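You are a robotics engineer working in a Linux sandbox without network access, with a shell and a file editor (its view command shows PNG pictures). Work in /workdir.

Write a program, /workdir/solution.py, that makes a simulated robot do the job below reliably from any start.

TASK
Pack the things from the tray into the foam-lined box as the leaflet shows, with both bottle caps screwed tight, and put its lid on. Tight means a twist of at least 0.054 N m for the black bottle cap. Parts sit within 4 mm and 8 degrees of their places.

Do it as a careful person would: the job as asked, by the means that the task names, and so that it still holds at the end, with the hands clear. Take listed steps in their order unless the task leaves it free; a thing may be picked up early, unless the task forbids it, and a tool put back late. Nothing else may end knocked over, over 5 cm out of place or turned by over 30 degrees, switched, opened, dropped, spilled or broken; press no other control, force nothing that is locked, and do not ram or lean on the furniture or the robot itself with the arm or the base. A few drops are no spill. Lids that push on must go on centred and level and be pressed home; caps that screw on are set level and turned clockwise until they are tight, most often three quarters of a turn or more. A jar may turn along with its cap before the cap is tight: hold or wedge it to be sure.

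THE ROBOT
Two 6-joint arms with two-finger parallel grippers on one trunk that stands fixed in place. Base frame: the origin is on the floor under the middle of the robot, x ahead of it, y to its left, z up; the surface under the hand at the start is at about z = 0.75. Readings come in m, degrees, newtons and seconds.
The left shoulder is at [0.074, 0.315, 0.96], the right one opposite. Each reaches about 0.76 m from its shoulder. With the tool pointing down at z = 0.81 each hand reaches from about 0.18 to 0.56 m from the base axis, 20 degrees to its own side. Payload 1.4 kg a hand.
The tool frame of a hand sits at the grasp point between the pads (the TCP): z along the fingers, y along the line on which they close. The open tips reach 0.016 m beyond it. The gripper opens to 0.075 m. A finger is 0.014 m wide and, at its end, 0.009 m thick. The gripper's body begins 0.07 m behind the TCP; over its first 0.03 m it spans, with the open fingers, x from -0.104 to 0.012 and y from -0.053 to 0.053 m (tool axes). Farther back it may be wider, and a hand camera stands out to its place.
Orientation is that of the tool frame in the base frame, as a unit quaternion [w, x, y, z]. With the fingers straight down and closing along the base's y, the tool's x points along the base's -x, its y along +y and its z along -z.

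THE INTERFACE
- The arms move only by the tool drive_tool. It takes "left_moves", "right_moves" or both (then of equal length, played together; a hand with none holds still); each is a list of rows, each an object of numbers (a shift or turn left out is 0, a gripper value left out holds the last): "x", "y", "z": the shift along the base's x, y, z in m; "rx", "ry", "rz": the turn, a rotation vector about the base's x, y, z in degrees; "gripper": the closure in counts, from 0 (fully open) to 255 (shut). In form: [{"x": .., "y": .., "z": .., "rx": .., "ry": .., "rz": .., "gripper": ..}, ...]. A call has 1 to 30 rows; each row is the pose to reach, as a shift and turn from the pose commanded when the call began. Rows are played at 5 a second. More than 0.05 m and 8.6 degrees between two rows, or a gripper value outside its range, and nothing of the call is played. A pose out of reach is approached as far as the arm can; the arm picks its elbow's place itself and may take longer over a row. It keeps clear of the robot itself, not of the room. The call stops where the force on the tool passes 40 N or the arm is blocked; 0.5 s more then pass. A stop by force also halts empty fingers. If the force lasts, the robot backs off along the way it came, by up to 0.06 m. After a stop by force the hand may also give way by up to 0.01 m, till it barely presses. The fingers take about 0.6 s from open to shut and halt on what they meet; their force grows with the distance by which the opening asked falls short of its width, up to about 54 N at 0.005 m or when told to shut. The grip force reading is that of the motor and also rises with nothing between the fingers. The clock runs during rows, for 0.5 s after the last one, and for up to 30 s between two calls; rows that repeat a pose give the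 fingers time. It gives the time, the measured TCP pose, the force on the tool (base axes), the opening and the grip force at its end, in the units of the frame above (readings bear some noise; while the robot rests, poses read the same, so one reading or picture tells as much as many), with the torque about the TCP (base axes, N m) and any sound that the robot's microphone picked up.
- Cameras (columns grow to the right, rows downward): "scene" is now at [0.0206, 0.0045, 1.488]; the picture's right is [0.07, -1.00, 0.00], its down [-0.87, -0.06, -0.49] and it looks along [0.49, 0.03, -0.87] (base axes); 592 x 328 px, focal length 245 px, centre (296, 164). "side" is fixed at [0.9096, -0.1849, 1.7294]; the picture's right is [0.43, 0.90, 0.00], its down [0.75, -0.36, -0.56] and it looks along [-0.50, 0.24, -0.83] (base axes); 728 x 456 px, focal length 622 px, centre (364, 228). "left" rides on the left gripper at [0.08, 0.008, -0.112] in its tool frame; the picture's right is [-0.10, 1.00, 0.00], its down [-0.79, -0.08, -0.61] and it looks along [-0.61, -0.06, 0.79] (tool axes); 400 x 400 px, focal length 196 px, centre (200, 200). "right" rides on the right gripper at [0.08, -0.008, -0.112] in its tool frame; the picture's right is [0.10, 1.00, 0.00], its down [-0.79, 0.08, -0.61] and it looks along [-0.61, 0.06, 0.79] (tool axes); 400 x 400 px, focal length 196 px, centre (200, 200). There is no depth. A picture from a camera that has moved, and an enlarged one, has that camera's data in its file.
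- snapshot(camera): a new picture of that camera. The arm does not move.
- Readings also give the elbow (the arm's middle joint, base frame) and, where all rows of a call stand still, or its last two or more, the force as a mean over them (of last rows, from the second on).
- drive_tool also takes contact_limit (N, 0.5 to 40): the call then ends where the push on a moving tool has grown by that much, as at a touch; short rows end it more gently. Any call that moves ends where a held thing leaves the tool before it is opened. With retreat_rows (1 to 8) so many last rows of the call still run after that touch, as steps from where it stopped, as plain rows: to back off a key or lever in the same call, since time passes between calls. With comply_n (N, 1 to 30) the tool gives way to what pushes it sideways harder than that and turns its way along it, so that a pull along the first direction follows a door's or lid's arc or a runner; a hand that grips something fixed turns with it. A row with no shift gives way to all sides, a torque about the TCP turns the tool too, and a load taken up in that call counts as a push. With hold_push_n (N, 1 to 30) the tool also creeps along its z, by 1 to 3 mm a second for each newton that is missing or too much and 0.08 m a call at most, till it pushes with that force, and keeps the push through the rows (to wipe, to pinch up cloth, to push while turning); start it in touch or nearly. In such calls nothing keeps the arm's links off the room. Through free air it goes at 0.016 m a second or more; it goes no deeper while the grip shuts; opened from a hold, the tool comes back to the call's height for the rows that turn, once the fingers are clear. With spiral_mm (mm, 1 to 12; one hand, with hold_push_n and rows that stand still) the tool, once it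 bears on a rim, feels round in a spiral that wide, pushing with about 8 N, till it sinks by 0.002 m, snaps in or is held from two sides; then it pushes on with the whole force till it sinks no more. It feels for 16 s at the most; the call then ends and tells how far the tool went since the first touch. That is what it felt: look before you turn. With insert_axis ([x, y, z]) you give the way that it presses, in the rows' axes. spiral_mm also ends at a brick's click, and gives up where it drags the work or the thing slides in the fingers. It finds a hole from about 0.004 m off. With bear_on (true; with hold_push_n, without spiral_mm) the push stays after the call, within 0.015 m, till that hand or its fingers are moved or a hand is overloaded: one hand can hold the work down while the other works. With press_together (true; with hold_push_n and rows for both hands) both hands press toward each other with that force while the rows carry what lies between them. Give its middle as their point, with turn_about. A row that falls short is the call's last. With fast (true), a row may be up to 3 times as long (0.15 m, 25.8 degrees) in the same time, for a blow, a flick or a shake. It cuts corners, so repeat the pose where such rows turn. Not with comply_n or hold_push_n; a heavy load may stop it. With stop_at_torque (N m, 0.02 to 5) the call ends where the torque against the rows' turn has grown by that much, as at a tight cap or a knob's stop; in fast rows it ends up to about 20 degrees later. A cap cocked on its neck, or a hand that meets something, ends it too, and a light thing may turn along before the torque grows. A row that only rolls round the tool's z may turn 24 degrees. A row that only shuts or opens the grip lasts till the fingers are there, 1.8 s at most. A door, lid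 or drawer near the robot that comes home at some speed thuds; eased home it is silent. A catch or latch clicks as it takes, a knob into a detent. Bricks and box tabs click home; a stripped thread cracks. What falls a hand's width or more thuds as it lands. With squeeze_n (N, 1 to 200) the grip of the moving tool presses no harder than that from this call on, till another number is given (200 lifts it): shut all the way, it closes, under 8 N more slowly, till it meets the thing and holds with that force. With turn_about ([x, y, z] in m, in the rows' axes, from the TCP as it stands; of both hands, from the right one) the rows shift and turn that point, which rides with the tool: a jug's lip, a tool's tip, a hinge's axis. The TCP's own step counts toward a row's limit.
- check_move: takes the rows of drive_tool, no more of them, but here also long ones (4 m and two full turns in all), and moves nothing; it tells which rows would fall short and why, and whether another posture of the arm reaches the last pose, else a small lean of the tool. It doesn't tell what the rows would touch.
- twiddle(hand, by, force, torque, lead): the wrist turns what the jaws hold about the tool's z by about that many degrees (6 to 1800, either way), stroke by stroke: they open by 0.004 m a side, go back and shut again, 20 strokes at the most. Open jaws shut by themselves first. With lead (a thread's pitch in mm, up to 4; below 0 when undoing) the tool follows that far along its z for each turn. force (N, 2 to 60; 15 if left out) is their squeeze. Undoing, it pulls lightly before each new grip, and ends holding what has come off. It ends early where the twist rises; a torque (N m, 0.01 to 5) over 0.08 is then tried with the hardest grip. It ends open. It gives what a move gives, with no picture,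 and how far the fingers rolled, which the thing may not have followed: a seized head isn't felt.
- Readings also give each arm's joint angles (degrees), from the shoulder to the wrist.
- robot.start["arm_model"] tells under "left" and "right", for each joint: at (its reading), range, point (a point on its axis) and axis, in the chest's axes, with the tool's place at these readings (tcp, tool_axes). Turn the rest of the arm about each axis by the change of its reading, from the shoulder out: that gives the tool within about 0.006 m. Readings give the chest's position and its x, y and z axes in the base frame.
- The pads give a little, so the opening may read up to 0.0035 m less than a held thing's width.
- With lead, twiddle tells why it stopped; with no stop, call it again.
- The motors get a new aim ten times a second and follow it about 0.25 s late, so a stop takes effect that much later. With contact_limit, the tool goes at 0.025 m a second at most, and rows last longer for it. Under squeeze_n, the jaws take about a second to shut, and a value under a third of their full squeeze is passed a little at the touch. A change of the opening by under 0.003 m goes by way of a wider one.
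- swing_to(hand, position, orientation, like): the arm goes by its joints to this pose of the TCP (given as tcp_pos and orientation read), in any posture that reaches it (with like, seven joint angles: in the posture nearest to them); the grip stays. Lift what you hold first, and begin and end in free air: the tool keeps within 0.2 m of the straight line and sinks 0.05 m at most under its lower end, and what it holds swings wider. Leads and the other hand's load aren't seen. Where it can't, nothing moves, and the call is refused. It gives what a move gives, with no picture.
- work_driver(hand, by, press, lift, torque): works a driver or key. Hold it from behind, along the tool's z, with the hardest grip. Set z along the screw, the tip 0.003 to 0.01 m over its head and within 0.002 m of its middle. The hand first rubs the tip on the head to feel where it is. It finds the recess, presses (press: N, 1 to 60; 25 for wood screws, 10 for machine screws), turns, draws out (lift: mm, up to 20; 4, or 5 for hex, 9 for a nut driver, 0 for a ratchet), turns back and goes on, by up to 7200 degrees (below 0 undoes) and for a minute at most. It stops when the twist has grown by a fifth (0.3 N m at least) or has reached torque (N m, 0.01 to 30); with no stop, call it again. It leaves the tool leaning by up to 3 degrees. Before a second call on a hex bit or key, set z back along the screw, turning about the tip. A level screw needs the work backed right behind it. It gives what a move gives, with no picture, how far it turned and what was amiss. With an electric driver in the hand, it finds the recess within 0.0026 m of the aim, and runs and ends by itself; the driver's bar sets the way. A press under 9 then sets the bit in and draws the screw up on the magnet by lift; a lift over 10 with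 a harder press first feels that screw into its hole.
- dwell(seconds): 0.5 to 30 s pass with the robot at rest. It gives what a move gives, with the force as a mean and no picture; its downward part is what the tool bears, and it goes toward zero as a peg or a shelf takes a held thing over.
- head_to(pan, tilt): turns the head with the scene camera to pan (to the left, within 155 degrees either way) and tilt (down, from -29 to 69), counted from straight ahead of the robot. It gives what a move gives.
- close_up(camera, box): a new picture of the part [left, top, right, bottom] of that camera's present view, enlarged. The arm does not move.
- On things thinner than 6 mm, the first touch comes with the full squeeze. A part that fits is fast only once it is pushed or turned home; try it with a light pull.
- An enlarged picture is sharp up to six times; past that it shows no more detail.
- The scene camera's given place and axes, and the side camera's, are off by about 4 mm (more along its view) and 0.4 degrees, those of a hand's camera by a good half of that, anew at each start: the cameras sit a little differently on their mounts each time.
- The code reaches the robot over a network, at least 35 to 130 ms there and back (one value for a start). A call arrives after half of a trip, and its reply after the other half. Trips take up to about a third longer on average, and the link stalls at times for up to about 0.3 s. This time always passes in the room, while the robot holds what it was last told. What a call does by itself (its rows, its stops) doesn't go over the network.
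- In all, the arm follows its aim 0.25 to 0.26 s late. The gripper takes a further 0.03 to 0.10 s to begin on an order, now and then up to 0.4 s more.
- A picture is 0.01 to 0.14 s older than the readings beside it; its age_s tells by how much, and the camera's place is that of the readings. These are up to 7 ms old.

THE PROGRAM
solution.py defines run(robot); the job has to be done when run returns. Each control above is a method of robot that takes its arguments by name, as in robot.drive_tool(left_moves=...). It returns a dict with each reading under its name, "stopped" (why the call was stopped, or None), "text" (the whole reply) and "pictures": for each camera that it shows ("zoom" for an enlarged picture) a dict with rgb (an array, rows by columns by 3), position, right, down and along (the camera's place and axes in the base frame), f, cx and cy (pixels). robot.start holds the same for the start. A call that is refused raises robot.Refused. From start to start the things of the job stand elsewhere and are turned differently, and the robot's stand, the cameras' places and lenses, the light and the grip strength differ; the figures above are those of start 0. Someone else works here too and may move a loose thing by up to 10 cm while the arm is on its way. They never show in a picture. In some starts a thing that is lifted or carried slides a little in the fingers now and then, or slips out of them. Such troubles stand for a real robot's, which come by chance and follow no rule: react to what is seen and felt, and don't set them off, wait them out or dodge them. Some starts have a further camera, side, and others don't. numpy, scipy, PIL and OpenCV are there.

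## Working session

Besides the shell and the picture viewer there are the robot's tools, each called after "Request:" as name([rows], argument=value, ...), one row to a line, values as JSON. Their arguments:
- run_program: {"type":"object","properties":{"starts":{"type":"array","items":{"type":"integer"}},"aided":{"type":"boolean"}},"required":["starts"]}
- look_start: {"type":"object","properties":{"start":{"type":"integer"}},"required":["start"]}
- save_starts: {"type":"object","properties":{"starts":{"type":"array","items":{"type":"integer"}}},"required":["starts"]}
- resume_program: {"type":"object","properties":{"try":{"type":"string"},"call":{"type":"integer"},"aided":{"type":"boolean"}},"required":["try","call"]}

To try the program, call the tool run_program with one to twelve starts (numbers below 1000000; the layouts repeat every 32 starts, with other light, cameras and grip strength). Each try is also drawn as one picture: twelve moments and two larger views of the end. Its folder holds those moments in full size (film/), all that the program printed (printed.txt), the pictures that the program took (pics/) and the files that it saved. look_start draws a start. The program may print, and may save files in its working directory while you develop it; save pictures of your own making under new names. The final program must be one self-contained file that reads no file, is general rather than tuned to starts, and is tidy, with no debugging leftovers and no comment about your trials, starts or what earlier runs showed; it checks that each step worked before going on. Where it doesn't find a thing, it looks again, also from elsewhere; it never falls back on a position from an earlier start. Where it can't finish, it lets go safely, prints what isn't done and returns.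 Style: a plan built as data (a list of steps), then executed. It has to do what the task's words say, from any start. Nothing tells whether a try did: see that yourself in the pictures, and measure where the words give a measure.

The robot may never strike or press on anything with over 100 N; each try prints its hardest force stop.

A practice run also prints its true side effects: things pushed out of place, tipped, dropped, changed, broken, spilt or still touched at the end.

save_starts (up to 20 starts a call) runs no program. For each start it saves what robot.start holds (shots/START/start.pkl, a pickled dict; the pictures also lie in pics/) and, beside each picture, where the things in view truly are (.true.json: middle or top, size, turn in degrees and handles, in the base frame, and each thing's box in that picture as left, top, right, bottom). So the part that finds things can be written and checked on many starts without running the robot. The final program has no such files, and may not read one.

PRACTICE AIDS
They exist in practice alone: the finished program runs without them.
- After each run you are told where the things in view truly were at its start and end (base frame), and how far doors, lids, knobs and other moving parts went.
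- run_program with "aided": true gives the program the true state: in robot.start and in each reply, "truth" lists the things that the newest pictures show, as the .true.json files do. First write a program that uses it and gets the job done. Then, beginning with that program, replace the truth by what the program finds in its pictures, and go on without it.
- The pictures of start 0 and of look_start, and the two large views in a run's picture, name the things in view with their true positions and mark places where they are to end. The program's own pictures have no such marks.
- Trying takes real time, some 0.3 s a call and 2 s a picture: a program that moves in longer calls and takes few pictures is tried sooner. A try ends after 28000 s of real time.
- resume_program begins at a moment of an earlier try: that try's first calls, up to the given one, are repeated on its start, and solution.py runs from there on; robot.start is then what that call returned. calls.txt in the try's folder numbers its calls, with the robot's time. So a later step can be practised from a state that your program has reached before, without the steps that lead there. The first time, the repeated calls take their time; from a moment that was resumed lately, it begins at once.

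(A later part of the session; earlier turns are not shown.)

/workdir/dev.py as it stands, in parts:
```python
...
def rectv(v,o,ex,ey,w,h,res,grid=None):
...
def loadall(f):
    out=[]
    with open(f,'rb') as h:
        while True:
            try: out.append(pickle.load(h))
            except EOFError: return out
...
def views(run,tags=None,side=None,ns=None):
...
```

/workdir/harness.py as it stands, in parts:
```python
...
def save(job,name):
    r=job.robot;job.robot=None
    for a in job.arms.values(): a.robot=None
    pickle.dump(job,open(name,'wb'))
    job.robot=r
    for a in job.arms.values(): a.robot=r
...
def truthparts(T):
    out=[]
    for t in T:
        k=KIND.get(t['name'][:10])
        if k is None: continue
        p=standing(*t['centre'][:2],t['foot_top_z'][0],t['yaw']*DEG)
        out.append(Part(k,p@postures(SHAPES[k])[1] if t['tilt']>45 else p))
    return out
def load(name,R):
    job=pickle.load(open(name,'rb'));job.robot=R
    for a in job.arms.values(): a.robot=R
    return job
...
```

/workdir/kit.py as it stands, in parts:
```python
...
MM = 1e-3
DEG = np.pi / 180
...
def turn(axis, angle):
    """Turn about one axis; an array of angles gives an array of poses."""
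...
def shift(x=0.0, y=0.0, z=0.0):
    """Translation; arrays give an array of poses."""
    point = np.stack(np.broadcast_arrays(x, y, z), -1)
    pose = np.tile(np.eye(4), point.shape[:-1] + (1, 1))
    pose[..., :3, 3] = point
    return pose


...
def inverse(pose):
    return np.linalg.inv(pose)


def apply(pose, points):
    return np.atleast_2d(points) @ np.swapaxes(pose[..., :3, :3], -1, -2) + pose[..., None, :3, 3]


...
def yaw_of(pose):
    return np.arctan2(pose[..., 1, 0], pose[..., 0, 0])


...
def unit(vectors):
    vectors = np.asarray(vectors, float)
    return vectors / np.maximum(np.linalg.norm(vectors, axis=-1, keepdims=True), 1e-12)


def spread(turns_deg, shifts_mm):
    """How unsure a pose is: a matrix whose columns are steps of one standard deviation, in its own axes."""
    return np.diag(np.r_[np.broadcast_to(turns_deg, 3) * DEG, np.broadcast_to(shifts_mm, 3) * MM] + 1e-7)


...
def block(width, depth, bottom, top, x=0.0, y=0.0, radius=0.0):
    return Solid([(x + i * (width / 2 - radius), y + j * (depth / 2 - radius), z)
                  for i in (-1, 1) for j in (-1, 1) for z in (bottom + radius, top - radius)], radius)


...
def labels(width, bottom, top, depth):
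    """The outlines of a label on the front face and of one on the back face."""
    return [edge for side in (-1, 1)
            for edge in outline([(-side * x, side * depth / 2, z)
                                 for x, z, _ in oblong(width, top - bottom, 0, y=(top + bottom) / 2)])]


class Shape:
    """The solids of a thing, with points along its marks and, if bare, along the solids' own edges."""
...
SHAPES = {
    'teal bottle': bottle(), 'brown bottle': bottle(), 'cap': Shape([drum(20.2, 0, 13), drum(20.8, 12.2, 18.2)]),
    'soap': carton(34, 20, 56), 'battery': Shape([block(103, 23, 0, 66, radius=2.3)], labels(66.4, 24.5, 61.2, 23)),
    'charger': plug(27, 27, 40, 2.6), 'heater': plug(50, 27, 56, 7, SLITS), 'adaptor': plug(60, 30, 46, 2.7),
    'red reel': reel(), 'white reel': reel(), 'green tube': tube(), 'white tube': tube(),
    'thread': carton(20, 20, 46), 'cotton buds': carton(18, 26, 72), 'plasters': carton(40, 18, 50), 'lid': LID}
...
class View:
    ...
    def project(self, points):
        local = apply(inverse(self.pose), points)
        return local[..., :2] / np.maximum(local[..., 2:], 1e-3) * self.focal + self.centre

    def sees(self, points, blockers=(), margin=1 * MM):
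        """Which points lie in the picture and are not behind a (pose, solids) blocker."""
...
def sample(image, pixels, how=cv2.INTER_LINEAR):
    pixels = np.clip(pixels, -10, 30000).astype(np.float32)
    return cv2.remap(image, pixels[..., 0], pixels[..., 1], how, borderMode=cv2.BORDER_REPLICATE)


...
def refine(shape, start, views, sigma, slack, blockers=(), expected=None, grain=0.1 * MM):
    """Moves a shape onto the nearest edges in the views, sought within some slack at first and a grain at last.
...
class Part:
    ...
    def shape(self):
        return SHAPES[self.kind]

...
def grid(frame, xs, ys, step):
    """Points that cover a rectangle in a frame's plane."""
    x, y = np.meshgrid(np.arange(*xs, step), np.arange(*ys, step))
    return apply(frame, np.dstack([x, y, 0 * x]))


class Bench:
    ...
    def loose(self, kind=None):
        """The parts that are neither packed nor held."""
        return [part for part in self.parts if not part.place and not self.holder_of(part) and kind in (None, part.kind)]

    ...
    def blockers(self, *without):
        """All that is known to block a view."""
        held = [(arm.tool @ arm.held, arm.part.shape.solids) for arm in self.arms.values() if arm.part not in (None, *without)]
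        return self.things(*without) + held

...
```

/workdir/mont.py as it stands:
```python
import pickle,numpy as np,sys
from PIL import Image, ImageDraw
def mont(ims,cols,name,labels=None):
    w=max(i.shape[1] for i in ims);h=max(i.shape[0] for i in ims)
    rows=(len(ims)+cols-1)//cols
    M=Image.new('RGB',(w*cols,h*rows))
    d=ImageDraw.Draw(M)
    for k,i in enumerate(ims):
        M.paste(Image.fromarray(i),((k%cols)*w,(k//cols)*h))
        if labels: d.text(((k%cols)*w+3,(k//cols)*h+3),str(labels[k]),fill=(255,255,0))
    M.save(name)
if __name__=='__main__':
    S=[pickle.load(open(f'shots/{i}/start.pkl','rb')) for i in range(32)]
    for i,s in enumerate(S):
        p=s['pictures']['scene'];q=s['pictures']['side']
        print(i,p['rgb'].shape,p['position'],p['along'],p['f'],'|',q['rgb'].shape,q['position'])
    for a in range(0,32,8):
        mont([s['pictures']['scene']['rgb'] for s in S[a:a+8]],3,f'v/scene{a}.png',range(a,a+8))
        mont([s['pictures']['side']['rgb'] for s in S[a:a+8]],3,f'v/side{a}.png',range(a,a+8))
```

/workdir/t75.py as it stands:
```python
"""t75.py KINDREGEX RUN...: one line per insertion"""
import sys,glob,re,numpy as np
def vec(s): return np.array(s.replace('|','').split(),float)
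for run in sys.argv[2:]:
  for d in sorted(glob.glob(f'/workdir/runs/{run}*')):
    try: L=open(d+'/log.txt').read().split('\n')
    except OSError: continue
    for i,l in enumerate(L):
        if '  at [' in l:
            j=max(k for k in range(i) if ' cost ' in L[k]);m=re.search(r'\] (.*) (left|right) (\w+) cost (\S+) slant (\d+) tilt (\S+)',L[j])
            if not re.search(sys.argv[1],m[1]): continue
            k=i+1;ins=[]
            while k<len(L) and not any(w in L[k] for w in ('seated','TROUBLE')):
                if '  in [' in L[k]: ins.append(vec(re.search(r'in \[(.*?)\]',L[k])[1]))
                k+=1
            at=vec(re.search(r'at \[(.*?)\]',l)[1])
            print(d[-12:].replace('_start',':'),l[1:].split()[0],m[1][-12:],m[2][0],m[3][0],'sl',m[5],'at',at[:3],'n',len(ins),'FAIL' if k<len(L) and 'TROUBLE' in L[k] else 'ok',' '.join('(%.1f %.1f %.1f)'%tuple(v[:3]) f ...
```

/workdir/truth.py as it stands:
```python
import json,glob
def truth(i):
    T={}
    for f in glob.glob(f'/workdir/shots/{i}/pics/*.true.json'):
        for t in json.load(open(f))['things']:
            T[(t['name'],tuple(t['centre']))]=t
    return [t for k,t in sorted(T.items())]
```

```bash
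cd /workdir; cat dev.py | head -70; cat sf.py; ls v | head -50; grep -n "thread" runs/035_start156/log.txt | cut -c1-160
```

```text
import os;os.environ["OPENBLAS_NUM_THREADS"]="1"
import sys,pickle,time,json
sys.path.insert(0,'/workdir')
from kit import *
from mont import mont
from truth import truth
np.set_printoptions(precision=3,suppress=True,linewidth=200)
def draw(view,things,scale=2,blockers=(),img=None,col=(255,255,0)):
    im=cv2.resize(view.rgb,None,fx=scale,fy=scale,interpolation=cv2.INTER_CUBIC) if img is None else img
    for sh,po in things:
        p,a,rim=visible_edges(sh,po,view,blockers)
        for u,r in zip(view.project(apply(po,p)) if len(p) else [],rim):
            x,y=(u+.5)*scale
            im[int(y),int(x)]=col if r>.5 else (255,0,255)
    return im
def desc(p): return np.r_[p[:3,3]*1000,yaw_of(p)/DEG,np.arccos(min(1,p[2,2]))/DEG].round(1)
def rectv(v,o,ex,ey,w,h,res,grid=None):
    i,j=np.meshgrid(np.arange(w)-w/2+.5,np.arange(h)-h/2+.5)
    P=np.array(o)+i[...,None]*res*np.array(ex)+j[...,None]*res*np.array(ey)
    uv=v.project(P).astype(np.float32);im=cv2.remap(v.rgb,uv[...,0],uv[...,1],cv2.INTER_CUBIC)
    if grid:
        g=grid/res
        for a in np.arange(-int(w/2/g),int(w/2/g)+1):
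            for b in np.arange(-int(h/2/g),int(h/2/g)+1):
                x,y=int(w/2+a*g),int(h/2+b*g)
                im[max(y-1,0):y+1,max(x-1,0):x+1]=(255,0,0) if a==0 or b==0 else (0,255,255)
    return im
def tri(obs):
    A=0;b=0;R=[]
    for v,u in obs:
        d=v.pose[:3,:3]@unit(np.r_[(np.array(u)-v.centre)/v.focal,1]);P=np.eye(3)-np.outer(d,d);A=A+P;b=b+P@v.pose[:3,3];R.append((P,v.pose[:3,3]))
    x=np.linalg.solve(A,b);return x,[round(np.linalg.norm(P@(x-c))*1e3,1) for P,c in R]
def shapefit(make,x0,views,sig,blockers=(),widths=(4,3,2,1.5,1,1,.7,.7),rimonly=False):
    x=np.array(x0,float);sig=np.array(sig,float)
    for w in widths:
        sh,po=make(x);per=[make(x+1e-3*e) for e in np.eye(len(x))];J=[];r=[];W=[]
        for v in views:
            eye=(inverse(po)@v.pose)[:3,3];P,idx,rim=sh.contour(eye);idx=idx[v.sees(apply(po,P[idx]),blockers)]
            if rimonly: idx=idx[rim[idx]]
            if len(idx): idx=idx[~hidden(P[idx],eye,sh.solids,-.3*MM)]
            if len(idx)<3: continue
            px,n,_=edge_geometry(P[idx],sh.along[idx],po,v)
            sc=v.focal/np.linalg.norm(eye)/1000;wp=max(.6,w*sc*.4)
            _,o,s=match_edges(P[idx],sh.along[idx],rim[idx],po,v,wp)[:3]
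            cols=[]
            for s2,p2 in per:
                Q=s2.contour((inverse(p2)@v.pose)[:3,3])[0]
                j=np.argmin(((P[idx][:,None]-Q[None])**2).sum(2)+1e-6*(1-abs(sh.along[idx]@s2.along.T)),1)
                cols.append(np.clip(((v.project(apply(p2,Q[j]))-px)*n).sum(1)/1e-3/wp,-200,200))
            J.append(np.array(cols).T);r.append(o);W.append(s)
        J,r,W=map(np.concatenate,(J,r,W));d=0*x
        for _ in range(3):
            ww=W/(1+(r-J@d)**2)**2;H=J.T*ww@J+np.diag(sig**-2);d=np.linalg.solve(H,J.T*ww@r-(x-x0)/sig**2)
        x=x+d
    return x,np.sqrt(np.diag(inverse(H))),ww.mean()
def loadall(f):
    out=[]
    with open(f,'rb') as h:
        while True:
            try: out.append(pickle.load(h))
            except EOFError: return out
import glob
from PIL import Image
def views(run,tags=None,side=None,ns=None):
    want=ns
    rec=loadall(f'/workdir/runs/{run}/rec.pkl');files=sorted((f for f in glob.glob(f'/workdir/runs/{run}/pics/*.png') if '/000_' not in f),key=lambda f:int(os.path.basename(f).split('_')[0]))
    ns=[n for n,name,k,r in rec[1:] for c in (r.get('pictures') or {})];F=dict(zip(ns[::-1],files[::-1]));out=[]
    for d in loadall(f'/workdir/runs/{run}/views.pkl'):
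        if (tags is None or d['tag'] in tags) and side in (None,d['side']) and (want is None or d['n'] in want):
            v=View(dict(rgb=np.array(Image.open(F.get(d['n']) or F[d['n']-1]).convert('RGB')),f=d['f'],cx=d['c'][0]+.5,cy=d['c'][1]+.5),d['pose'],[(d['tool'],hand_solids(round(d['opening']/MM))[:10])])
"""sf.py run n0 n1 [size]: the program's pictures with their fits drawn in"""
from dev import *
run=sys.argv[1];run=[d for d in sorted(os.listdir('runs')) if d.startswith(run)][0]
ns=set()
for a in sys.argv[2].split(','):
    a=list(map(int,a.split('-')));ns|=set(range(a[0],a[-1]+1))
size=int(sys.argv[3]) if len(sys.argv)>3 else 400
F=loadall(f'runs/{run}/fits.pkl');ims=[];lab=[];B=box_shape()
for v in views(run,ns=ns):
    k=size/v.rgb.shape[1];im=cv2.resize(v.rgb,(size,size),interpolation=cv2.INTER_AREA if k<1 else cv2.INTER_CUBIC)
    for n,kind,pose in F:
        if n==v.n:
            sh=B if kind=='box' else SHAPES[kind];p,a,w=visible_edges(sh,pose,v)
            for u in (v.project(apply(pose,p)) if len(p) else []):
                x,y=((u+.5)*k).astype(int);im[y:y+1+(size>450),x:x+1+(size>450)]=(0,255,255) if kind=='box' else (255,255,0)
    ims.append(im);lab.append(f'{v.n} {v.tag}')
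mont(ims,min(len(ims),1600//size),'v/a.png',lab)
a.png
b.png
c.png
lag.pkl
read.png
scene0.png
scene16.png
scene24.png
scene8.png
side0.png
side16.png
side24.png
side8.png
true.png
33:[107 245s 48c] seek thread True 0.96 [0.505 0.292 0.753] 1.0
439:[793 1369s 162c] thread thread left rest cost 7.9 slant 30 tilt 0 [ 0.     6.5   43.258] [1. 0. 0.]
452:[817 1404s 165c] thread thread right final cost 4.2 slant 0 tilt -0 [ 0.  0. 45.] [0. 1. 0.]
468:[845 1446s 166c]  seated thread 0.92 0.73 20 [-0.2 -0.2 -0.6 | 0.4 -0.4 -0.1] [-0.6 -0.1 7.2 | 0.4 -4.3 -0.1]
530:[933 1592s 181c]  inspect thread 0.84 124 [0.4 -1.1 1.8 | 0.1 -0.3 0.3]
```

```bash
cd /workdir; cat > t92.py <<'E'
from dev import *
ims=[];lab=[]
for run in sorted(os.listdir('runs')):
    if not run.startswith('035'): continue
    F=loadall(f'runs/{run}/fits.pkl');ns=[n for n,k,p in F if k=='thread']
    if not ns: continue
    for v in views(run,ns=set(ns[:3])):
        p=[p for n,k,p in F if n==v.n and k=='thread'][0]
        u=v.project(apply(p,SHAPES['thread'].corners));c=u.mean(0);s=np.ptp(u,axis=0).max()*.7
        M=np.array([[130/s,0,130-130/s*c[0]],[0,130/s,130-130/s*c[1]]])
        ims.append(cv2.warpAffine(v.rgb,M,(260,260),flags=cv2.INTER_CUBIC));lab.append(f'{run[-3:]} {v.n}')
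mont(ims,6,'v/a.png',lab)
E
python t92.py
```

```text
(no output)
```

View /workdir/v/a.png

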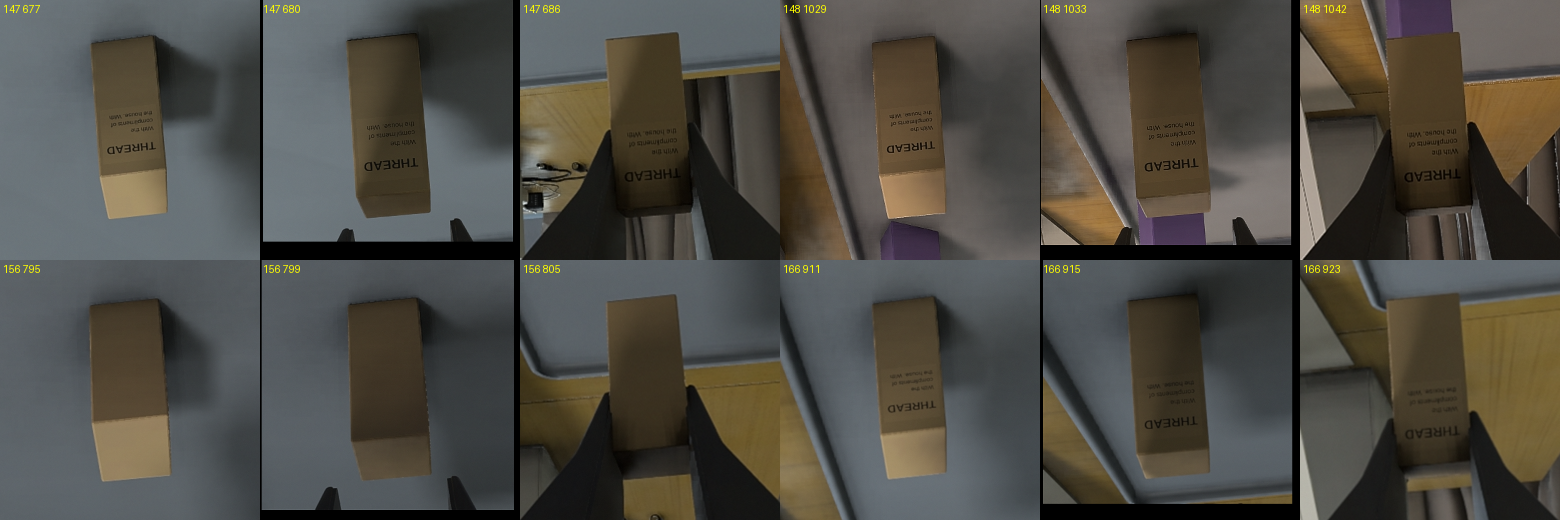

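View /workdir/v/read.png

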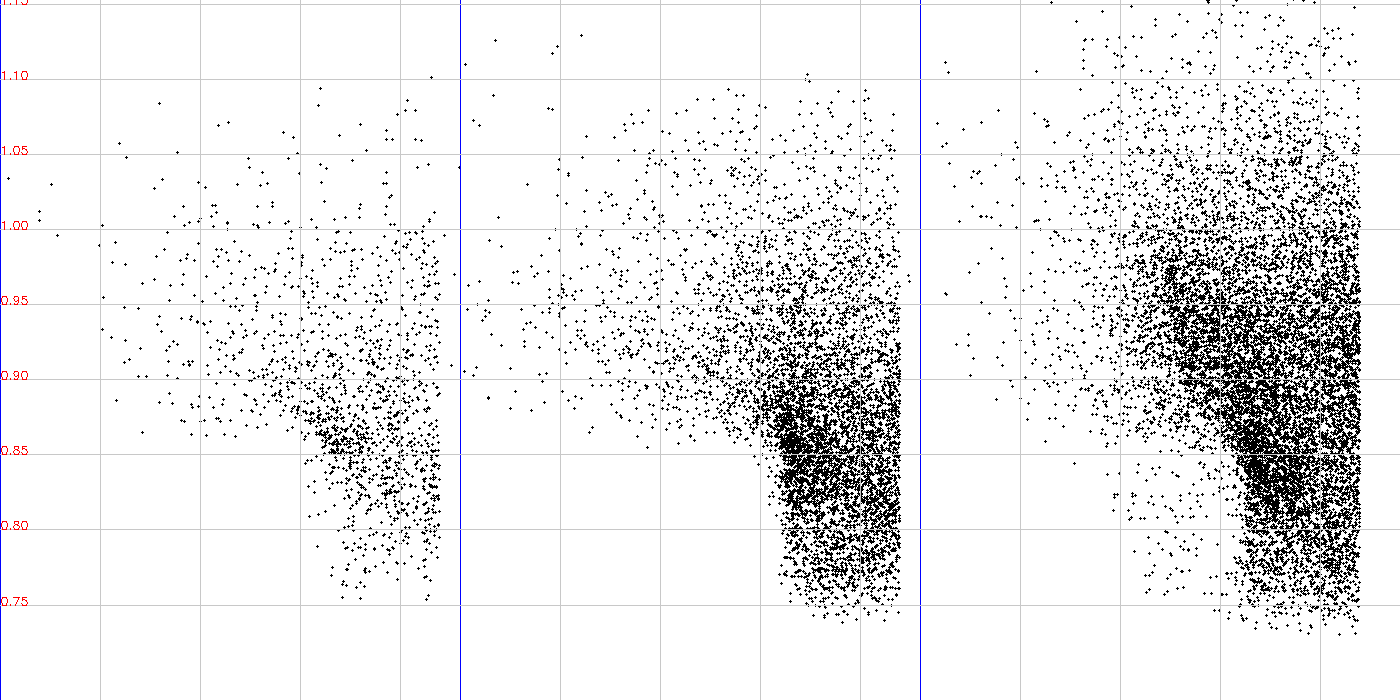

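```bash
cd /workdir; cat > t93.py <<'E'
from dev import *
import harness
ims=[];lab=[]
for run,n in (('035_start147',677),('035_start147',680),('035_start148',1029),('035_start148',1033),('035_start166',911),('035_start156',795)):
    F=loadall(f'runs/{run}/fits.pkl');v=views(run,ns={n})[0];p=[p for m,k,p in F if m==n and k=='thread'][0]
    e=(inverse(p)@v.pose)[:3,3];k=abs(e[:2]).argmax();N=np.eye(3)[k]*np.sign(e[k])
    ims.append(rectv(v,apply(p,N*.01+[0,0,.025])[0],p[:3,:3]@np.cross([0,0,1],N),-p[:3,2],260,520,1e-4,.005));lab.append(run[-3:])
mont(ims,6,'v/a.png',lab)
for f in sorted(glob.glob('runs/03[145]*/job3.pkl')):
    job=pickle.load(open(f,'rb'));s=int(f.split('start')[1].split('/')[0])%32;T=harness.truthparts(truth(s) if isinstance(truth(s),list) else list(truth(s).values()))
    o=[]
    for k in ('teal bottle','brown bottle','charger','thread','white tube','green tube'):
        a=[p for p in job.parts if p.kind==k][0];b=[p for p in T if p.kind==k]
        o.append(round((((yaw_of(a.pose)-yaw_of(b[0].pose))/DEG+90)%180)-90) if b else None)
    print(f[5:18],o)
E
cat truth.py; python t93.py
```

```text
import json,glob
def truth(i):
    T={}
    for f in glob.glob(f'/workdir/shots/{i}/pics/*.true.json'):
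        for t in json.load(open(f))['things']:
            T[(t['name'],tuple(t['centre']))]=t
    return [t for k,t in sorted(T.items())]
031_start107/ [-1, 0, -1, -90, -2, 0]
031_start108/ [-1, -4, 1, -90, 1, 1]
031_start109/ [3, 0, 3, -1, -2, -1]
031_start110/ [1, -11, -2, 88, 0, -2]
031_start111/ [4, 0, 2, -89, -2, -1]
031_start112/ [-2, 0, 2, 1, -1, 0]
031_start113/ [2, -3, 0, 90, -1, 0]
031_start114/ [0, -3, -1, -1, 1, -3]
034_start115/ [-5, 1, 1, -87, 0, 3]
034_start116/ [1, 8, 1, -90, -2, -1]
034_start120/ [-3, -2, 2, -89, 1, 1]
034_start124/ [0, -1, -1, 0, -1, 0]
034_start125/ [1, 2, 0, -90, -1, 1]
034_start126/ [0, 0, 1, 0, 2, 0]
034_start130/ [1, 1, -1, -1, 70, 1]
034_start131/ [-2, 1, -3, 90, 0, -1]
034_start141/ [-3, -1, 1, 0, 1, -1]
034_start145/ [-3, -1, 2, 89, -1, 1]
035_start147/ [0, -2, 0, -90, 0, 1]
035_start148/ [0, -2, 1, 89, 0, 0]
035_start156/ [2, -1, 0, -88, -4, -1]
035_start157/ [-6, 5, 1, 2, 1, 1]
035_start165/ [-8, -3, 2, 90, 2, -1]
035_start166/ [-2, -5, -2, 1, 1, -2]
```

View /workdir/v/a.png

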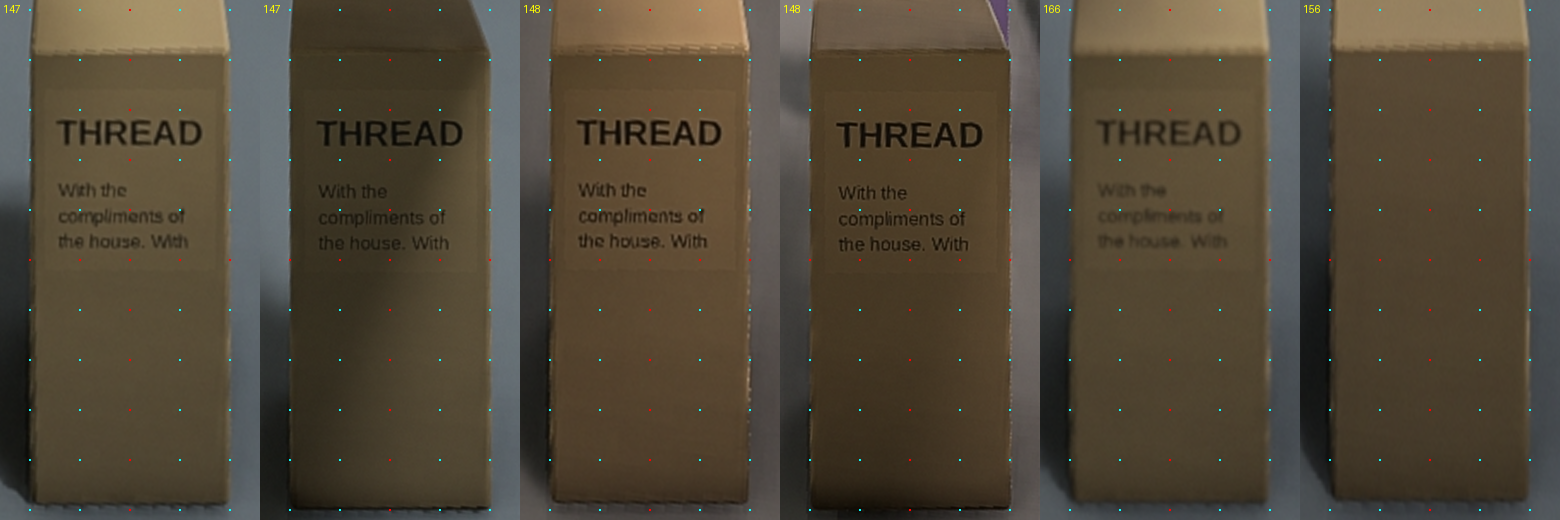

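```bash
cd /workdir; cat > t94.py <<'E'
from dev import *
import harness
S=Shape([block(20,20,0,46)],labels(14.4,36.2,39.2,20))
for run in sorted(os.listdir('runs')):
    if not run.startswith('035'): continue
    job=pickle.load(open(f'runs/{run}/job3.pkl','rb'));s=int(run.split('start')[1])%32
    part=job.loose('thread')[0];t=[p for p in harness.truthparts(truth(s)) if p.kind=='thread'][0]
    k=round((yaw_of(t.pose)-yaw_of(part.pose))/(np.pi/2));good=part.pose@turn(Z,k*np.pi/2)
    V=views(run,tags=['find the parts'],side='left');V=[v for v in V if v.focal<300];B=job.blockers(part)
    print(run,len(V),[round(refine(S,good@turn(Z,a),V,spread(1,1),2*MM,B).support,3) for a in (0,np.pi/2)])
    for a in (0,np.pi/2):
        o=[]
        for v in V:
            p=refine(part.shape,good,[v],spread(1,1.5),2*MM,B).pose
            for b in (0,np.pi):
                f=p@turn(Z,a+b)@shift(y=-.0101)@turn(X,np.pi/2);P=grid(f,(-.006,.0061),(.012,.0435),.001)
                e=unit((inverse(f)@v.pose)[:3,3])[2]
                if e>.3 and v.sees(P.reshape(-1,3),B).all():
                    r=sample(v.contrast,v.project(P)).mean((1,2));o.append((round(float(e),1),round(float(np.ptp(r-np.linspace(r[0],r[-1],len(r)))),2)))
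        print('   ',o)
E
python t94.py; grep -n "white tube" runs/034_start130/log.txt | cut -c1-150 | head
```

```text
035_start147 12 [np.float64(0.852), np.float64(0.818)]
    [(0.3, 0.63), (0.4, 0.77), (0.4, 0.64)]
    [(0.5, 0.23)]
035_start148 12 [np.float64(0.823), np.float64(0.771)]
    [(0.3, 0.6)]
    [(0.5, 0.36), (0.6, 0.48), (0.4, 0.4)]
035_start156 12 [np.float64(0.781), np.float64(0.757)]
    [(0.3, 0.74), (0.4, 0.47), (0.5, 0.86)]
    [(0.3, 0.44)]
035_start157 12 [np.float64(0.837), np.float64(0.769)]
    [(0.4, 0.7)]
    [(0.3, 0.56), (0.4, 0.73), (0.3, 0.26), (0.4, 0.24)]
035_start165 12 [np.float64(0.825), np.float64(0.803)]
    [(0.6, 1.0), (0.5, 1.1)]
    []
035_start166 12 [np.float64(0.746), np.float64(0.741)]
    [(0.6, 0.84), (0.3, 0.6)]
    []
30:[84 177s 30c] seek white tube True 0.71 [0.595 0.354 0.754] 1.0
33:[84 177s 45c] seek white tube False 0.71 [0.595 0.354 0.754] 1.0
34:[91 222s 46c] confirm white tube [(0.08, 67), (0.49, 85), (0.23, 150)] [0.591 0.354 0.754]
35:[91 222s 60c] seek white tube False 0.71 [0.572 0.357 0.764] 0.0
36:[98 253s 61c] confirm white tube [(0.65, 14), (0.47, 99), (0.66, 60)] [0.572 0.355 0.764]
433:[833 1456s 154c]  around white tube 0.39 0.4 63
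518:[1012 1734s 169c] gone white tube 0.32429752892610636 594
519:[1012 1734s 172c] seek white tube True 0.98 [0.542 0.294 0.755] 1.0
696:[1314 2243s 303c] white tube white tube left final cost 3.3 slant 15 tilt -0 [-10.236   0.     58.557] [0. 1. 0.]
716:[1345 2286s 304c]  seated white tube 0.8 0.87 70 [0.0 -0.5 -0.0 | -0.6 -0.0 0.1] [-0.8 0.0 6.8 | -0.1 -6.9 0.3]
```

```bash
cd /workdir; awk '/^\[3[0-9][0-9] |^\[4[0-9][0-9] /' runs/035_start148/log.txt | sed -n '/battery left battery/,/TROUBLE/p' | grep -v " box \|around" | cut -c1-150 | head -70
```

```text
[328 592s 83c] battery left battery left askew cost 7.8 slant 48 tilt -20 [-1.227 -0.18  50.872] [ 0.243  0.908 -0.342]
[331 604s 84c]  sight 0.87 271 [-0.8 0.3 0.3 | -0.2 -0.1 -0.4]
[337 608s 84c]  sight 0.83 289 [0.6 0.2 -1.3 | 0.1 -0.0 0.2]
[338 610s 84c]  down [-1.5 -1.0 -1.7 | 0.2 0.0 -0.1] [-0.6 -0.4  0.9]
[343 613s 84c]  last sight 0.84 240 [0.2 -0.5 1.1 | 0.1 0.2 -0.1]
[344 615s 84c]  grip 0.0227 0.044 [-0.1 0.8 -0.5 | -0.2 0.1 0.1] [0.9 0.8 2.5]
[348 619s 85c]  hold 0.89 0.9 136 [0.1 0.2 0.0 | 0.2 -0.1 0.1] [-1.2 0.2 0.2 | 0.3 0.9 0.0] 1
[348 619s 85c]  opening 0.0227
[348 619s 87c]  replanned False 5.998118254911123
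[351 625s 87c]  hold 0.9 0.91 120 [-0.1 -0.0 0.1 | 0.2 0.0 0.2] [1.1 0.0 -4.6 | 0.4 2.8 -0.2] 1
[356 632s 87c]  set down [6.1 -1.4 2.9 | -0.3 -1.4 -0.1] [-0.6 -0.9  1.3]
[362 638s 88c]  sight 0.92 121 [3.1 0.1 0.7 | -0.0 -0.0 -0.0]
[362 638s 89c] battery left battery left final cost 3.6 slant 0 tilt -0 [ 0.  0. 65.] [0. 1. 0.]
[364 643s 89c]  sight 0.9 185 [-0.6 -0.3 0.2 | 0.0 0.1 0.0]
[369 646s 90c]  sight 0.92 185 [-0.2 -0.2 0.1 | 0.1 -0.0 -0.0]
[370 648s 90c]  down [0.9 -0.5 -0.9 | 0.2 -0.1 -0.1] [ 1.1  0.8 -0.4]
[372 648s 90c]  last sight 0.9 164 [0.2 -0.2 -0.2 | -0.0 0.1 0.1]
[373 649s 90c]  grip 0.0223 0.023 [0.4 0.1 0.5 | -0.3 0.3 0.1] [-4.8 -1.2 -0.4]
[376 652s 90c]  hold 0.85 0.89 116 [0.4 0.1 0.1 | 0.0 -0.1 0.1] [-0.9 -0.1 -0.6 | -0.2 1.1 0.0] 1
[376 652s 90c]  opening 0.0223
[379 657s 90c]  hold 0.94 0.95 118 [-0.7 0.1 -0.4 | 0.3 0.3 -0.1] [-0.8 0.1 -1.4 | 0.4 0.5 -0.2] 1
[382 660s 90c]  hold 0.96 0.96 118 [-0.7 0.3 0.1 | 0.3 0.2 -0.0] [-0.9 0.3 0.3 | 0.3 0.3 -0.0] 1
[384 664s 90c]  at [-0.1 -1.3 5.0 | -0.2 0.1 0.1]
[385 665s 90c]  in [-0.4 0.7 -8.4 | -0.1 0.1 -0.1] [ 0.8  0.9 -2. ]
[391 671s 91c]  seated battery 0.97 0.88 109 [-0.0 0.0 -0.9 | 0.5 0.3 -0.1] [0.6 -0.9 4.2 | -1.1 -0.7 -0.0]
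[391 671s 92c] battery right battery left askew cost 7.2 slant 48 tilt 20 [ 1.227 -0.18  50.872] [ 0.243 -0.908  0.342]
[394 680s 92c]  sight 0.87 238 [1.0 0.2 -0.6 | -0.1 -0.1 -0.1]
[397 682s 93c]  sight 0.83 350 [-1.0 -0.5 0.2 | -0.2 0.0 -0.1]
[398 684s 93c]  down [0.8 0.1 0.1 | 0.2 0.0 -0.1] [ 3.1  0.4 -0.2]
[399 684s 93c]  last sight 0.79 302 [0.1 -0.2 0.8 | -0.1 0.0 -0.1]
[400 685s 93c]  grip 0.0228 0.044 [0.2 -1.3 1.6 | 0.2 -0.3 -0.6] [-1.3  0.3 -0.4]
[405 690s 93c]  hold 0.87 0.91 135 [0.4 -0.1 0.5 | -0.1 -0.5 0.0] [-0.1 -0.4 0.3 | 0.0 -0.2 0.4] 1
[405 690s 93c]  opening 0.0228
[405 690s 95c]  replanned False 8.005342381523645
[407 695s 95c]  hold 0.89 0.97 127 [-0.8 0.3 0.1 | 0.2 0.3 -0.1] [0.6 -0.0 -1.4 | -0.1 -2.9 0.1] 1
[412 702s 95c]  set down [-2.5 -3.4 1.2 | -0.7 0.6 0.0] [-0.4  0.  -1.1]
[418 707s 95c]  sight 0.91 120 [2.1 -2.9 0.7 | -0.2 0.2 1.3]
[418 707s 97c] battery right battery left final cost 5.6 slant 45 tilt 0 [ 9.192  0.    61.192] [ 0. -1.  0.]
[421 712s 97c]  sight 0.88 132 [-3.9 -0.2 -0.7 | -0.0 0.0 -0.1]
[425 714s 97c]  sight 0.91 176 [-0.6 0.6 -0.1 | -0.1 0.0 -0.0]
[426 716s 97c]  down [-1.9 -0.5 -1.5 | -0.2 -0.2 0.1] [-1.4  0.8 -0.7]
[429 717s 97c]  last sight 0.89 176 [0.2 -0.5 0.3 | 0.0 -0.1 0.3]
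[430 718s 97c]  grip 0.023 0.023 [-0.8 0.9 0.3 | -0.1 -0.1 0.1] [-0.5 -0.4  0.2]
[435 723s 97c]  hold 0.96 0.96 134 [-0.5 0.3 0.2 | 0.3 -0.1 0.3] [-0.5 0.3 0.2 | 0.3 -0.1 0.3] 1
[435 723s 97c]  opening 0.023
[438 731s 98c]  hold 0.92 0.92 134 [-0.2 -0.3 0.3 | -0.0 -0.2 0.6] [-0.2 -0.3 0.3 | -0.0 -0.2 0.7] 1
[441 734s 98c]  hold 0.85 0.86 134 [-0.2 -0.0 0.1 | 0.2 0.0 0.4] [-2.3 0.2 0.2 | 0.5 -0.1 0.8] 1
[443 738s 98c]  at [0.0 -0.6 4.1 | 0.1 0.1 0.1]
[444 739s 98c]  in [-1.0 -0.3 -4.8 | -0.4 0.4 0.1] [ 0.   0.8 -2.2]
[445 739s 99c]  rests 0.49 163 [2.5 -1.9 -0.5 | 2.2 1.5 3.6] [2.9 -1.1 -0.4 | 2.5 1.2 3.5]
[448 744s 99c]  in [-1.8 -2.6 2.1 | 0.5 0.9 1.4] [1.2 0.3 2.7]
[449 744s 99c]  rests 0.57 151 [1.5 -3.7 -0.4 | -1.8 0.8 -0.6] [0.9 -0.5 0.1 | -2.2 -0.0 -2.2]
[452 748s 99c]  in [-5.1 -2.2 4.2 | -1.2 1.0 -0.5] [0.8 1.3 0.7]
[453 748s 99c]  rests 0.62 154 [-6.7 1.7 0.0 | -2.2 -2.8 -4.0] [-2.8 2.9 0.2 | -0.9 -3.8 -3.8]
[456 751s 99c]  in [1.9 1.1 -0.5 | -0.5 -1.8 -1.9] [ 0.5  0.1 -1.1]
[457 751s 100c]  rests 0.67 135 [1.9 0.0 0.0 | -0.1 -1.4 -1.2] [0.5 -0.2 -0.0 | 0.4 0.5 0.6]
[460 755s 100c]  in [-0.4 1.2 -0.7 | 0.1 -0.4 -0.5] [-0.3 -0.3 -2.2]
[461 755s 100c]  rests 0.68 138 [1.4 1.1 0.4 | 0.4 1.4 -0.3] [-1.4 0.2 0.3 | 0.3 1.8 0.2]
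[464 759s 100c]  in [-2.7 0.9 -2.4 | 0.1 0.7 -0.1] [ 1.4 -0.6 -1.2]
[465 759s 100c]  rests 0.64 150 [-4.6 0.3 -0.1 | -0.3 3.4 0.8] [-0.8 -0.5 -0.3 | -0.4 2.8 0.8]
[468 764s 100c]  in [-0.7 -1.9 2.1 | -0.1 1.6 -0.0] [ 0.1 -0.2 -0.4]
[469 764s 100c]  rests 0.72 140 [0.5 -4.3 -0.4 | 0.4 -0.9 1.7] [-1.0 -0.9 0.1 | 0.5 -2.4 1.5]
[472 767s 101c]  in [-3.7 1.4 -0.0 | 0.0 -0.2 0.5] [-0.6  0.3 -1.5]
[473 767s 101c]  rests 0.77 140 [-0.9 2.0 0.0 | -0.2 -0.5 0.4] [0.2 0.1 -0.2 | -0.1 -0.2 -0.2]
[476 771s 101c]  in [-2.2 -0.9 0.5 | -0.2 -0.2 0.4] [ 2.2 -0.3 -0.8]
[477 771s 101c]  rests 0.73 136 [-2.5 -1.8 0.0 | -0.4 -0.4 0.0] [1.6 -0.2 0.2 | -0.2 -0.1 -0.4]
[480 775s 101c]  in [3.2 0.9 0.8 | -0.2 -0.2 -0.2] [ 0.1 -0.2 -1.1]
[481 775s 101c]  rests 0.67 153 [5.9 1.0 0.4 | -0.0 -0.7 -0.5] [-1.3 0.5 0.4 | 0.1 -0.5 -0.3]
[484 779s 101c]  in [-3.4 1.7 -2.4 | 0.6 -0.4 -0.2] [ 1.3  0.4 -2.3]
[485 779s 102c]  rests 0.63 139 [-3.7 1.7 0.5 | 0.4 3.8 0.6] [-0.3 -0.6 0.2 | -0.2 4.3 0.6]
```

```bash
cd /workdir; python t75.py battery 035 034 | cut -c1-200
```

```text
035:147 343 left battery l f sl 30 at [0.5 0.3 3. ] n 1 ok (-0.0 0.5 -8.7)
035:147 410 ight battery r f sl 30 at [ 0.2 -0.7  3.8] n 1 ok (0.7 -0.2 -7.8)
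035:148 384 left battery l f sl 0 at [-0.1 -1.3  5. ] n 1 ok (-0.4 0.7 -8.4)
035:148 443 ight battery l f sl 45 at [ 0.  -0.6  4.1] n 13 FAIL (-1.0 -0.3 -4.8) (-1.8 -2.6 2.1) (-5.1 -2.2 4.2) (1.9 1.1 -0.5)
035:148 575 ight battery l f sl 45 at [ 0.2 -0.4  5.7] n 13 FAIL (-1.0 -1.2 -2.8) (-1.3 -1.7 -1.6) (-1.1 -2.9 1.0) (-0.3 1.1 2.7)
035:148 716 ight battery l f sl 30 at [-1.  -0.3  3.4] n 1 ok (-1.0 0.3 -6.2)
035:156 359 left battery l a sl 31 at [-0.1  1.3  3.9] n 1 ok (0.6 -1.0 -7.8)
035:156 388 ight battery l a sl 31 at [ 0.9 -0.6  5.1] n 13 FAIL (-0.6 -0.9 -4.2) (-2.3 -0.8 -1.6) (-2.3 -1.0 -3.5) (-1.6 -0.4 -0.3)
035:156 516 ight battery l f sl 0 at [-0.4 -0.2  4.5] n 2 ok (1.3 0.1 -5.1) (0.8 0.4 -6.0)
035:157 659 left battery l f sl 30 at [-0.9 -0.4  3. ] n 1 ok (0.4 1.3 -8.5)
035:157 716 ight battery l f sl 0 at [0.  0.2 4.5] n 1 ok (1.0 0.4 -7.7)
035:165 551 left battery r f sl 30 at [ 0.6 -0.9  3.5] n 1 ok (0.5 -0.9 -6.3)
035:165 612 ight battery r f sl 30 at [-0.3 -0.1  4.1] n 1 ok (-0.5 0.1 -6.6)
035:166 572 left battery l f sl 0 at [ 1.1 -0.   5.3] n 1 ok (-0.1 0.1 -7.5)
035:166 664 ight battery r f sl 75 at [-1.7  0.5  3. ] n 2 ok (-1.1 0.5 -0.1) (0.5 -0.6 -7.8)
034:116 377 left battery l f sl 0 at [ 0.8 -0.9  5.1] n 1 ok (0.4 0.7 -8.5)
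034:116 410 ight battery l a sl 48 at [0.1 0.1 3.7] n 1 ok (0.2 0.8 -7.4)
034:120 427 left battery l a sl 32 at [-0.2  0.7  4.1] n 1 ok (-0.1 -0.2 -8.6)
034:120 455 ight battery l a sl 48 at [-0.6 -0.1  3. ] n 10 FAIL (-2.6 -3.1 -1.0) (-0.1 -1.0 1.4) (-1.9 -3.7 3.8) (2.2 3.4 -1.0)
034:120 575 ight battery l f sl 30 at [-0.4 -0.5  3.7] n 1 ok (-0.6 0.7 -7.8)
034:124 515 left battery l a sl 32 at [-0.9 -0.9  2.8] n 1 ok (0.3 0.2 -8.1)
034:124 544 ight battery l a sl 32 at [-0.7 -0.7  3.9] n 1 ok (-0.3 0.5 -7.8)
034:125 531 left battery l f sl 30 at [-0.9 -0.3  3.9] n 3 ok (1.8 1.2 -0.1) (-1.0 -2.0 -0.9) (0.9 -0.1 -7.8)
034:125 600 ight battery l f sl 0 at [ 0.7 -0.5  3.5] n 1 ok (-0.5 0.7 -10.5)
034:126 522 left battery l a sl 30 at [0.4 1.6 4.1] n 1 ok (-0.4 1.9 -8.9)
034:126 587 ight battery l f sl 45 at [0.1 0.  3.3] n 1 ok (-0.6 0.9 -8.5)
034:130 629 left battery l a sl 36 at [0.2 0.2 1.9] n 1 ok (-0.7 0.5 -7.4)
034:130 768 ight battery r f sl 30 at [ 0.4 -0.8  5.1] n 2 ok (1.2 -2.7 -1.4) (0.7 -0.8 -5.4)
034:131 575 left battery r f sl 15 at [ 0.1 -1.4  6. ] n 1 ok (-0.4 0.3 -10.0)
034:131 634 ight battery r f sl 0 at [-0.4 -0.   5. ] n 1 ok (0.0 -0.6 -7.7)
034:141 346 left battery l a sl 10 at [ 0.2 -0.6  1.8] n 1 ok (0.7 0.1 -8.4)
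034:141 409 ight battery l f sl 30 at [-0.8 -1.2  5.7] n 1 ok (-0.6 0.8 -9.7)
034:145 347 left battery l f sl 0 at [-0.3  0.7  5.1] n 1 ok (0.3 -0.5 -6.5)
034:145 373 ight battery l f sl 30 at [-0.9 -1.4  4.1] n 1 ok (-0.4 1.1 -8.7)
```

```bash
cd /workdir; awk -F'[][ ]' '$2>=385 && $2<=400' runs/035_start156/log.txt | cut -c1-150 | head -14; awk -F'[][ ]' '$2>=570 && $2<=582' runs/035_start148/log.txt | cut -c1-150; cat > t95.py <<'E'
import sys,subprocess
from PIL import Image
import numpy as np
ims=[]
for run,ns in zip(sys.argv[1::2],sys.argv[2::2]):
    subprocess.run(['python','sf.py',run,ns,'500']);ims.append(np.array(Image.open('v/a.png')))
w=max(i.shape[1] for i in ims)
Image.fromarray(np.vstack([np.pad(i,((0,0),(0,w-i.shape[1]),(0,0))) for i in ims])).save('v/b.png')
E
python t95.py 035_start148 441-449 035_start156 385-394
```

```text
[385 724s 98c]  hold 0.76 0.86 125 [0.1 -0.9 -0.0 | -0.6 0.0 0.5] [-2.4 0.4 1.0 | 0.3 1.8 0.1] 1
[385 724s 98c]  box 0.89 383 [0.1 -0.3 0.2 | -0.0 -0.1 0.0]
[388 729s 98c]  at [0.9 -0.6 5.1 | 0.1 -0.0 0.2]
[389 731s 98c]  in [-0.6 -0.9 -4.2 | -0.1 0.1 0.1] [-2.2  1.8  0.8]
[390 731s 98c]  box 0.88 331 [0.2 0.5 -0.5 | 0.0 -0.1 -0.1]
[390 731s 98c]  rests 0.69 114 [-0.9 -1.5 -0.2 | 0.7 2.5 0.2] [-0.1 0.2 -0.0 | 0.9 2.2 0.0]
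[393 735s 98c]  in [-2.3 -0.8 -1.6 | 0.1 1.4 0.1] [0.4 0.  1.6]
[394 735s 98c]  box 0.88 329 [0.1 0.7 -0.3 | 0.0 -0.1 -0.1]
[394 735s 98c]  rests 0.76 119 [-2.9 -1.9 0.1 | -0.2 2.1 0.2] [-1.1 0.1 0.2 | -0.3 0.7 -0.0]
[397 740s 98c]  in [-2.3 -1.0 -3.5 | -0.6 1.1 0.2] [ 1.7  0.2 -1.3]
[398 740s 98c]  box 0.88 323 [0.2 0.4 -0.1 | -0.0 -0.0 -0.2]
[398 740s 98c]  rests 0.74 123 [-1.9 -0.5 -0.2 | 0.6 2.7 0.7] [0.6 0.3 -0.1 | 1.2 1.6 0.4]
[570 950s 120c]  hold 0.89 0.92 137 [-0.5 -0.7 -1.0 | -0.3 -0.0 0.5] [-0.5 -0.5 -1.2 | -0.3 -0.2 0.3] 1
[570 950s 120c]  box 0.93 450 [1.6 -1.3 -0.0 | 0.1 0.1 0.2]
[573 954s 121c]  hold 0.84 0.85 118 [-0.1 -0.1 -1.3 | -0.0 -0.3 -0.1] [-9.2 -0.7 -1.1 | -0.1 -0.4 -0.1] 1
[573 954s 121c]  box 0.92 395 [-0.5 0.5 0.1 | -0.1 -0.0 -0.0]
[575 957s 121c]  at [0.2 -0.4 5.7 | 0.2 -0.2 -0.1]
[576 958s 121c]  in [-1.0 -1.2 -2.8 | -0.4 0.3 -0.0] [-1.1  1.4 -1.3]
[577 958s 121c]  box 0.93 185 [-0.4 0.6 -1.2 | -0.0 -0.0 -0.1]
[577 958s 121c]  rests 0.69 136 [0.0 -3.4 -0.3 | -0.3 -0.0 2.1] [0.5 -1.5 -0.2 | 0.0 -0.4 2.0]
[580 962s 121c]  in [-1.3 -1.7 -1.6 | -0.5 0.2 0.8] [ 0.7 -0.2 -1.9]
[581 962s 121c]  box 0.92 177 [-0.2 0.0 0.1 | -0.2 -0.1 -0.1]
[581 962s 121c]  rests 0.62 154 [0.2 -3.7 -0.3 | -2.1 -1.4 1.4] [0.5 -1.5 -0.2 | -1.7 -1.6 0.6]
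```

View /workdir/v/b.png

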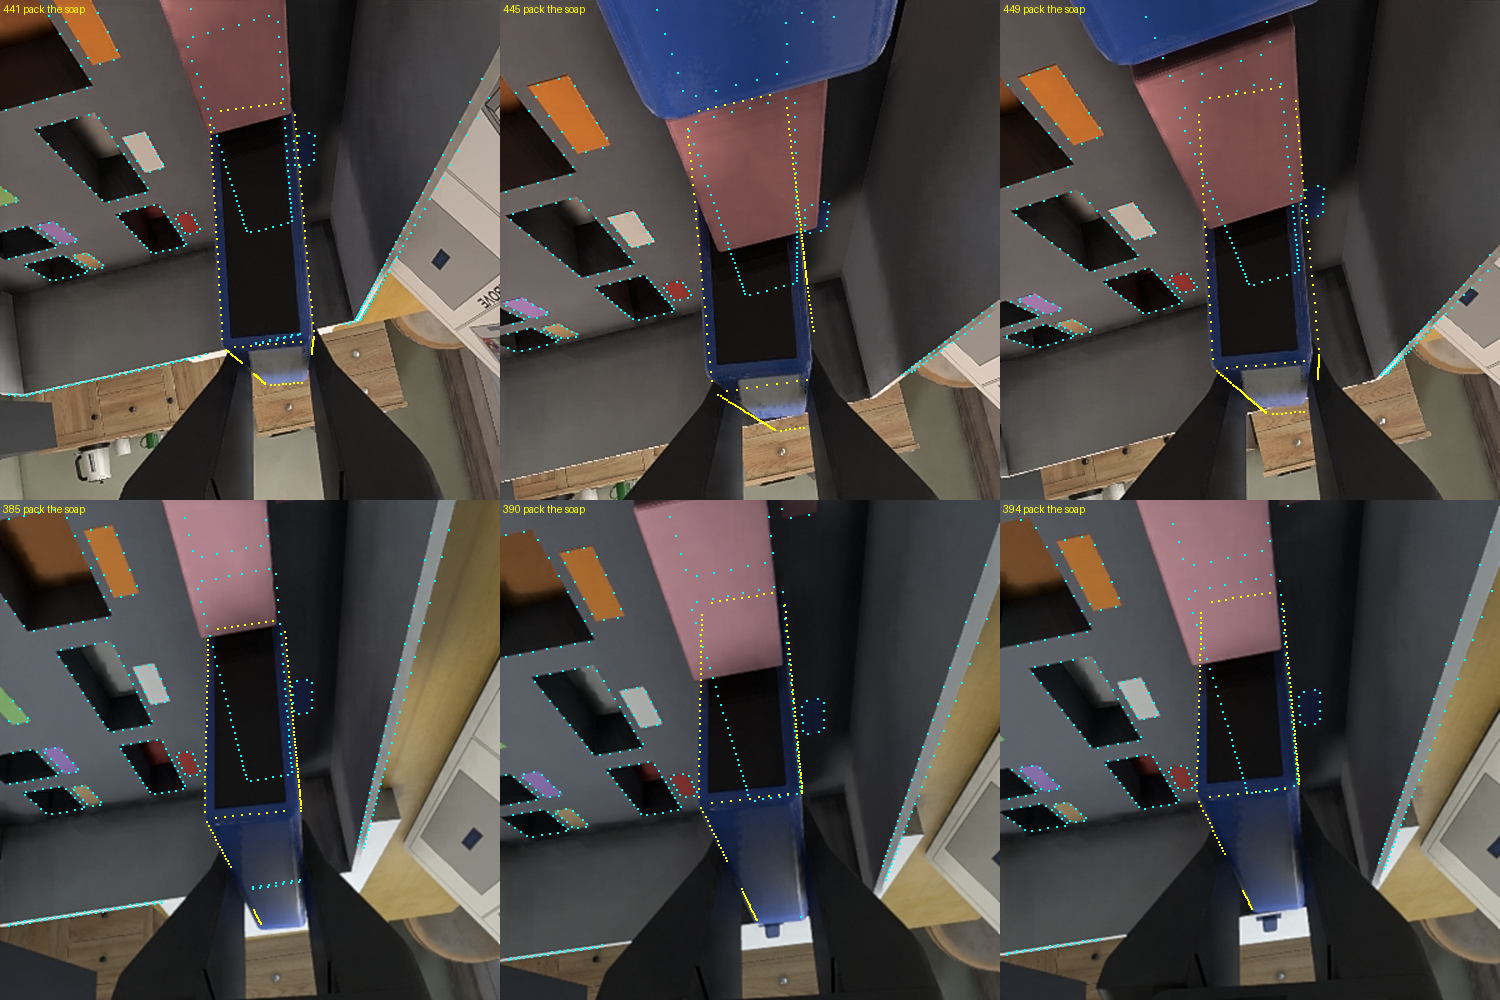

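```bash
cd /workdir; cat > t96.py <<'E'
from dev import *
import harness
kind=sys.argv[1];S=SHAPES[kind];ims=[];lab=[];ax=int(sys.argv[2])
for run in sorted(os.listdir('runs')):
    if not run.startswith('035'): continue
    F=[f for f in loadall(f'runs/{run}/fits.pkl') if f[1]==kind];seen=set();V={v.n:v for v in views(run,ns={f[0] for f in F})}
    for n,k,p in F:
        v=V[n];e=unit((inverse(p)@v.pose)[:3,3]-S.middle);sg=np.sign(e[ax]);N=np.eye(3)[ax]*sg
        e=unit((inverse(p)@v.pose)[:3,3]-S.middle-N*S.size[ax]/2)
        if abs(e[ax])>.45 and all(abs(n-m)>25 for m in seen) and len(seen)<3:
            seen.add(n);w=int(S.size[1-ax]/1.5e-4)+30
            ims.append(rectv(v,apply(p,N*S.size[ax]/2+[0,0,.035])[0],p[:3,:3]@np.cross([0,0,1],N),-p[:3,2],w,500,1.5e-4,.005));lab.append(f'{run[-3:]} {n} {sg}')
mont(ims,max(1,1650//ims[0].shape[1]),'v/a.png',lab)
E
python t96.py battery 0
```

```text
(no output)
```

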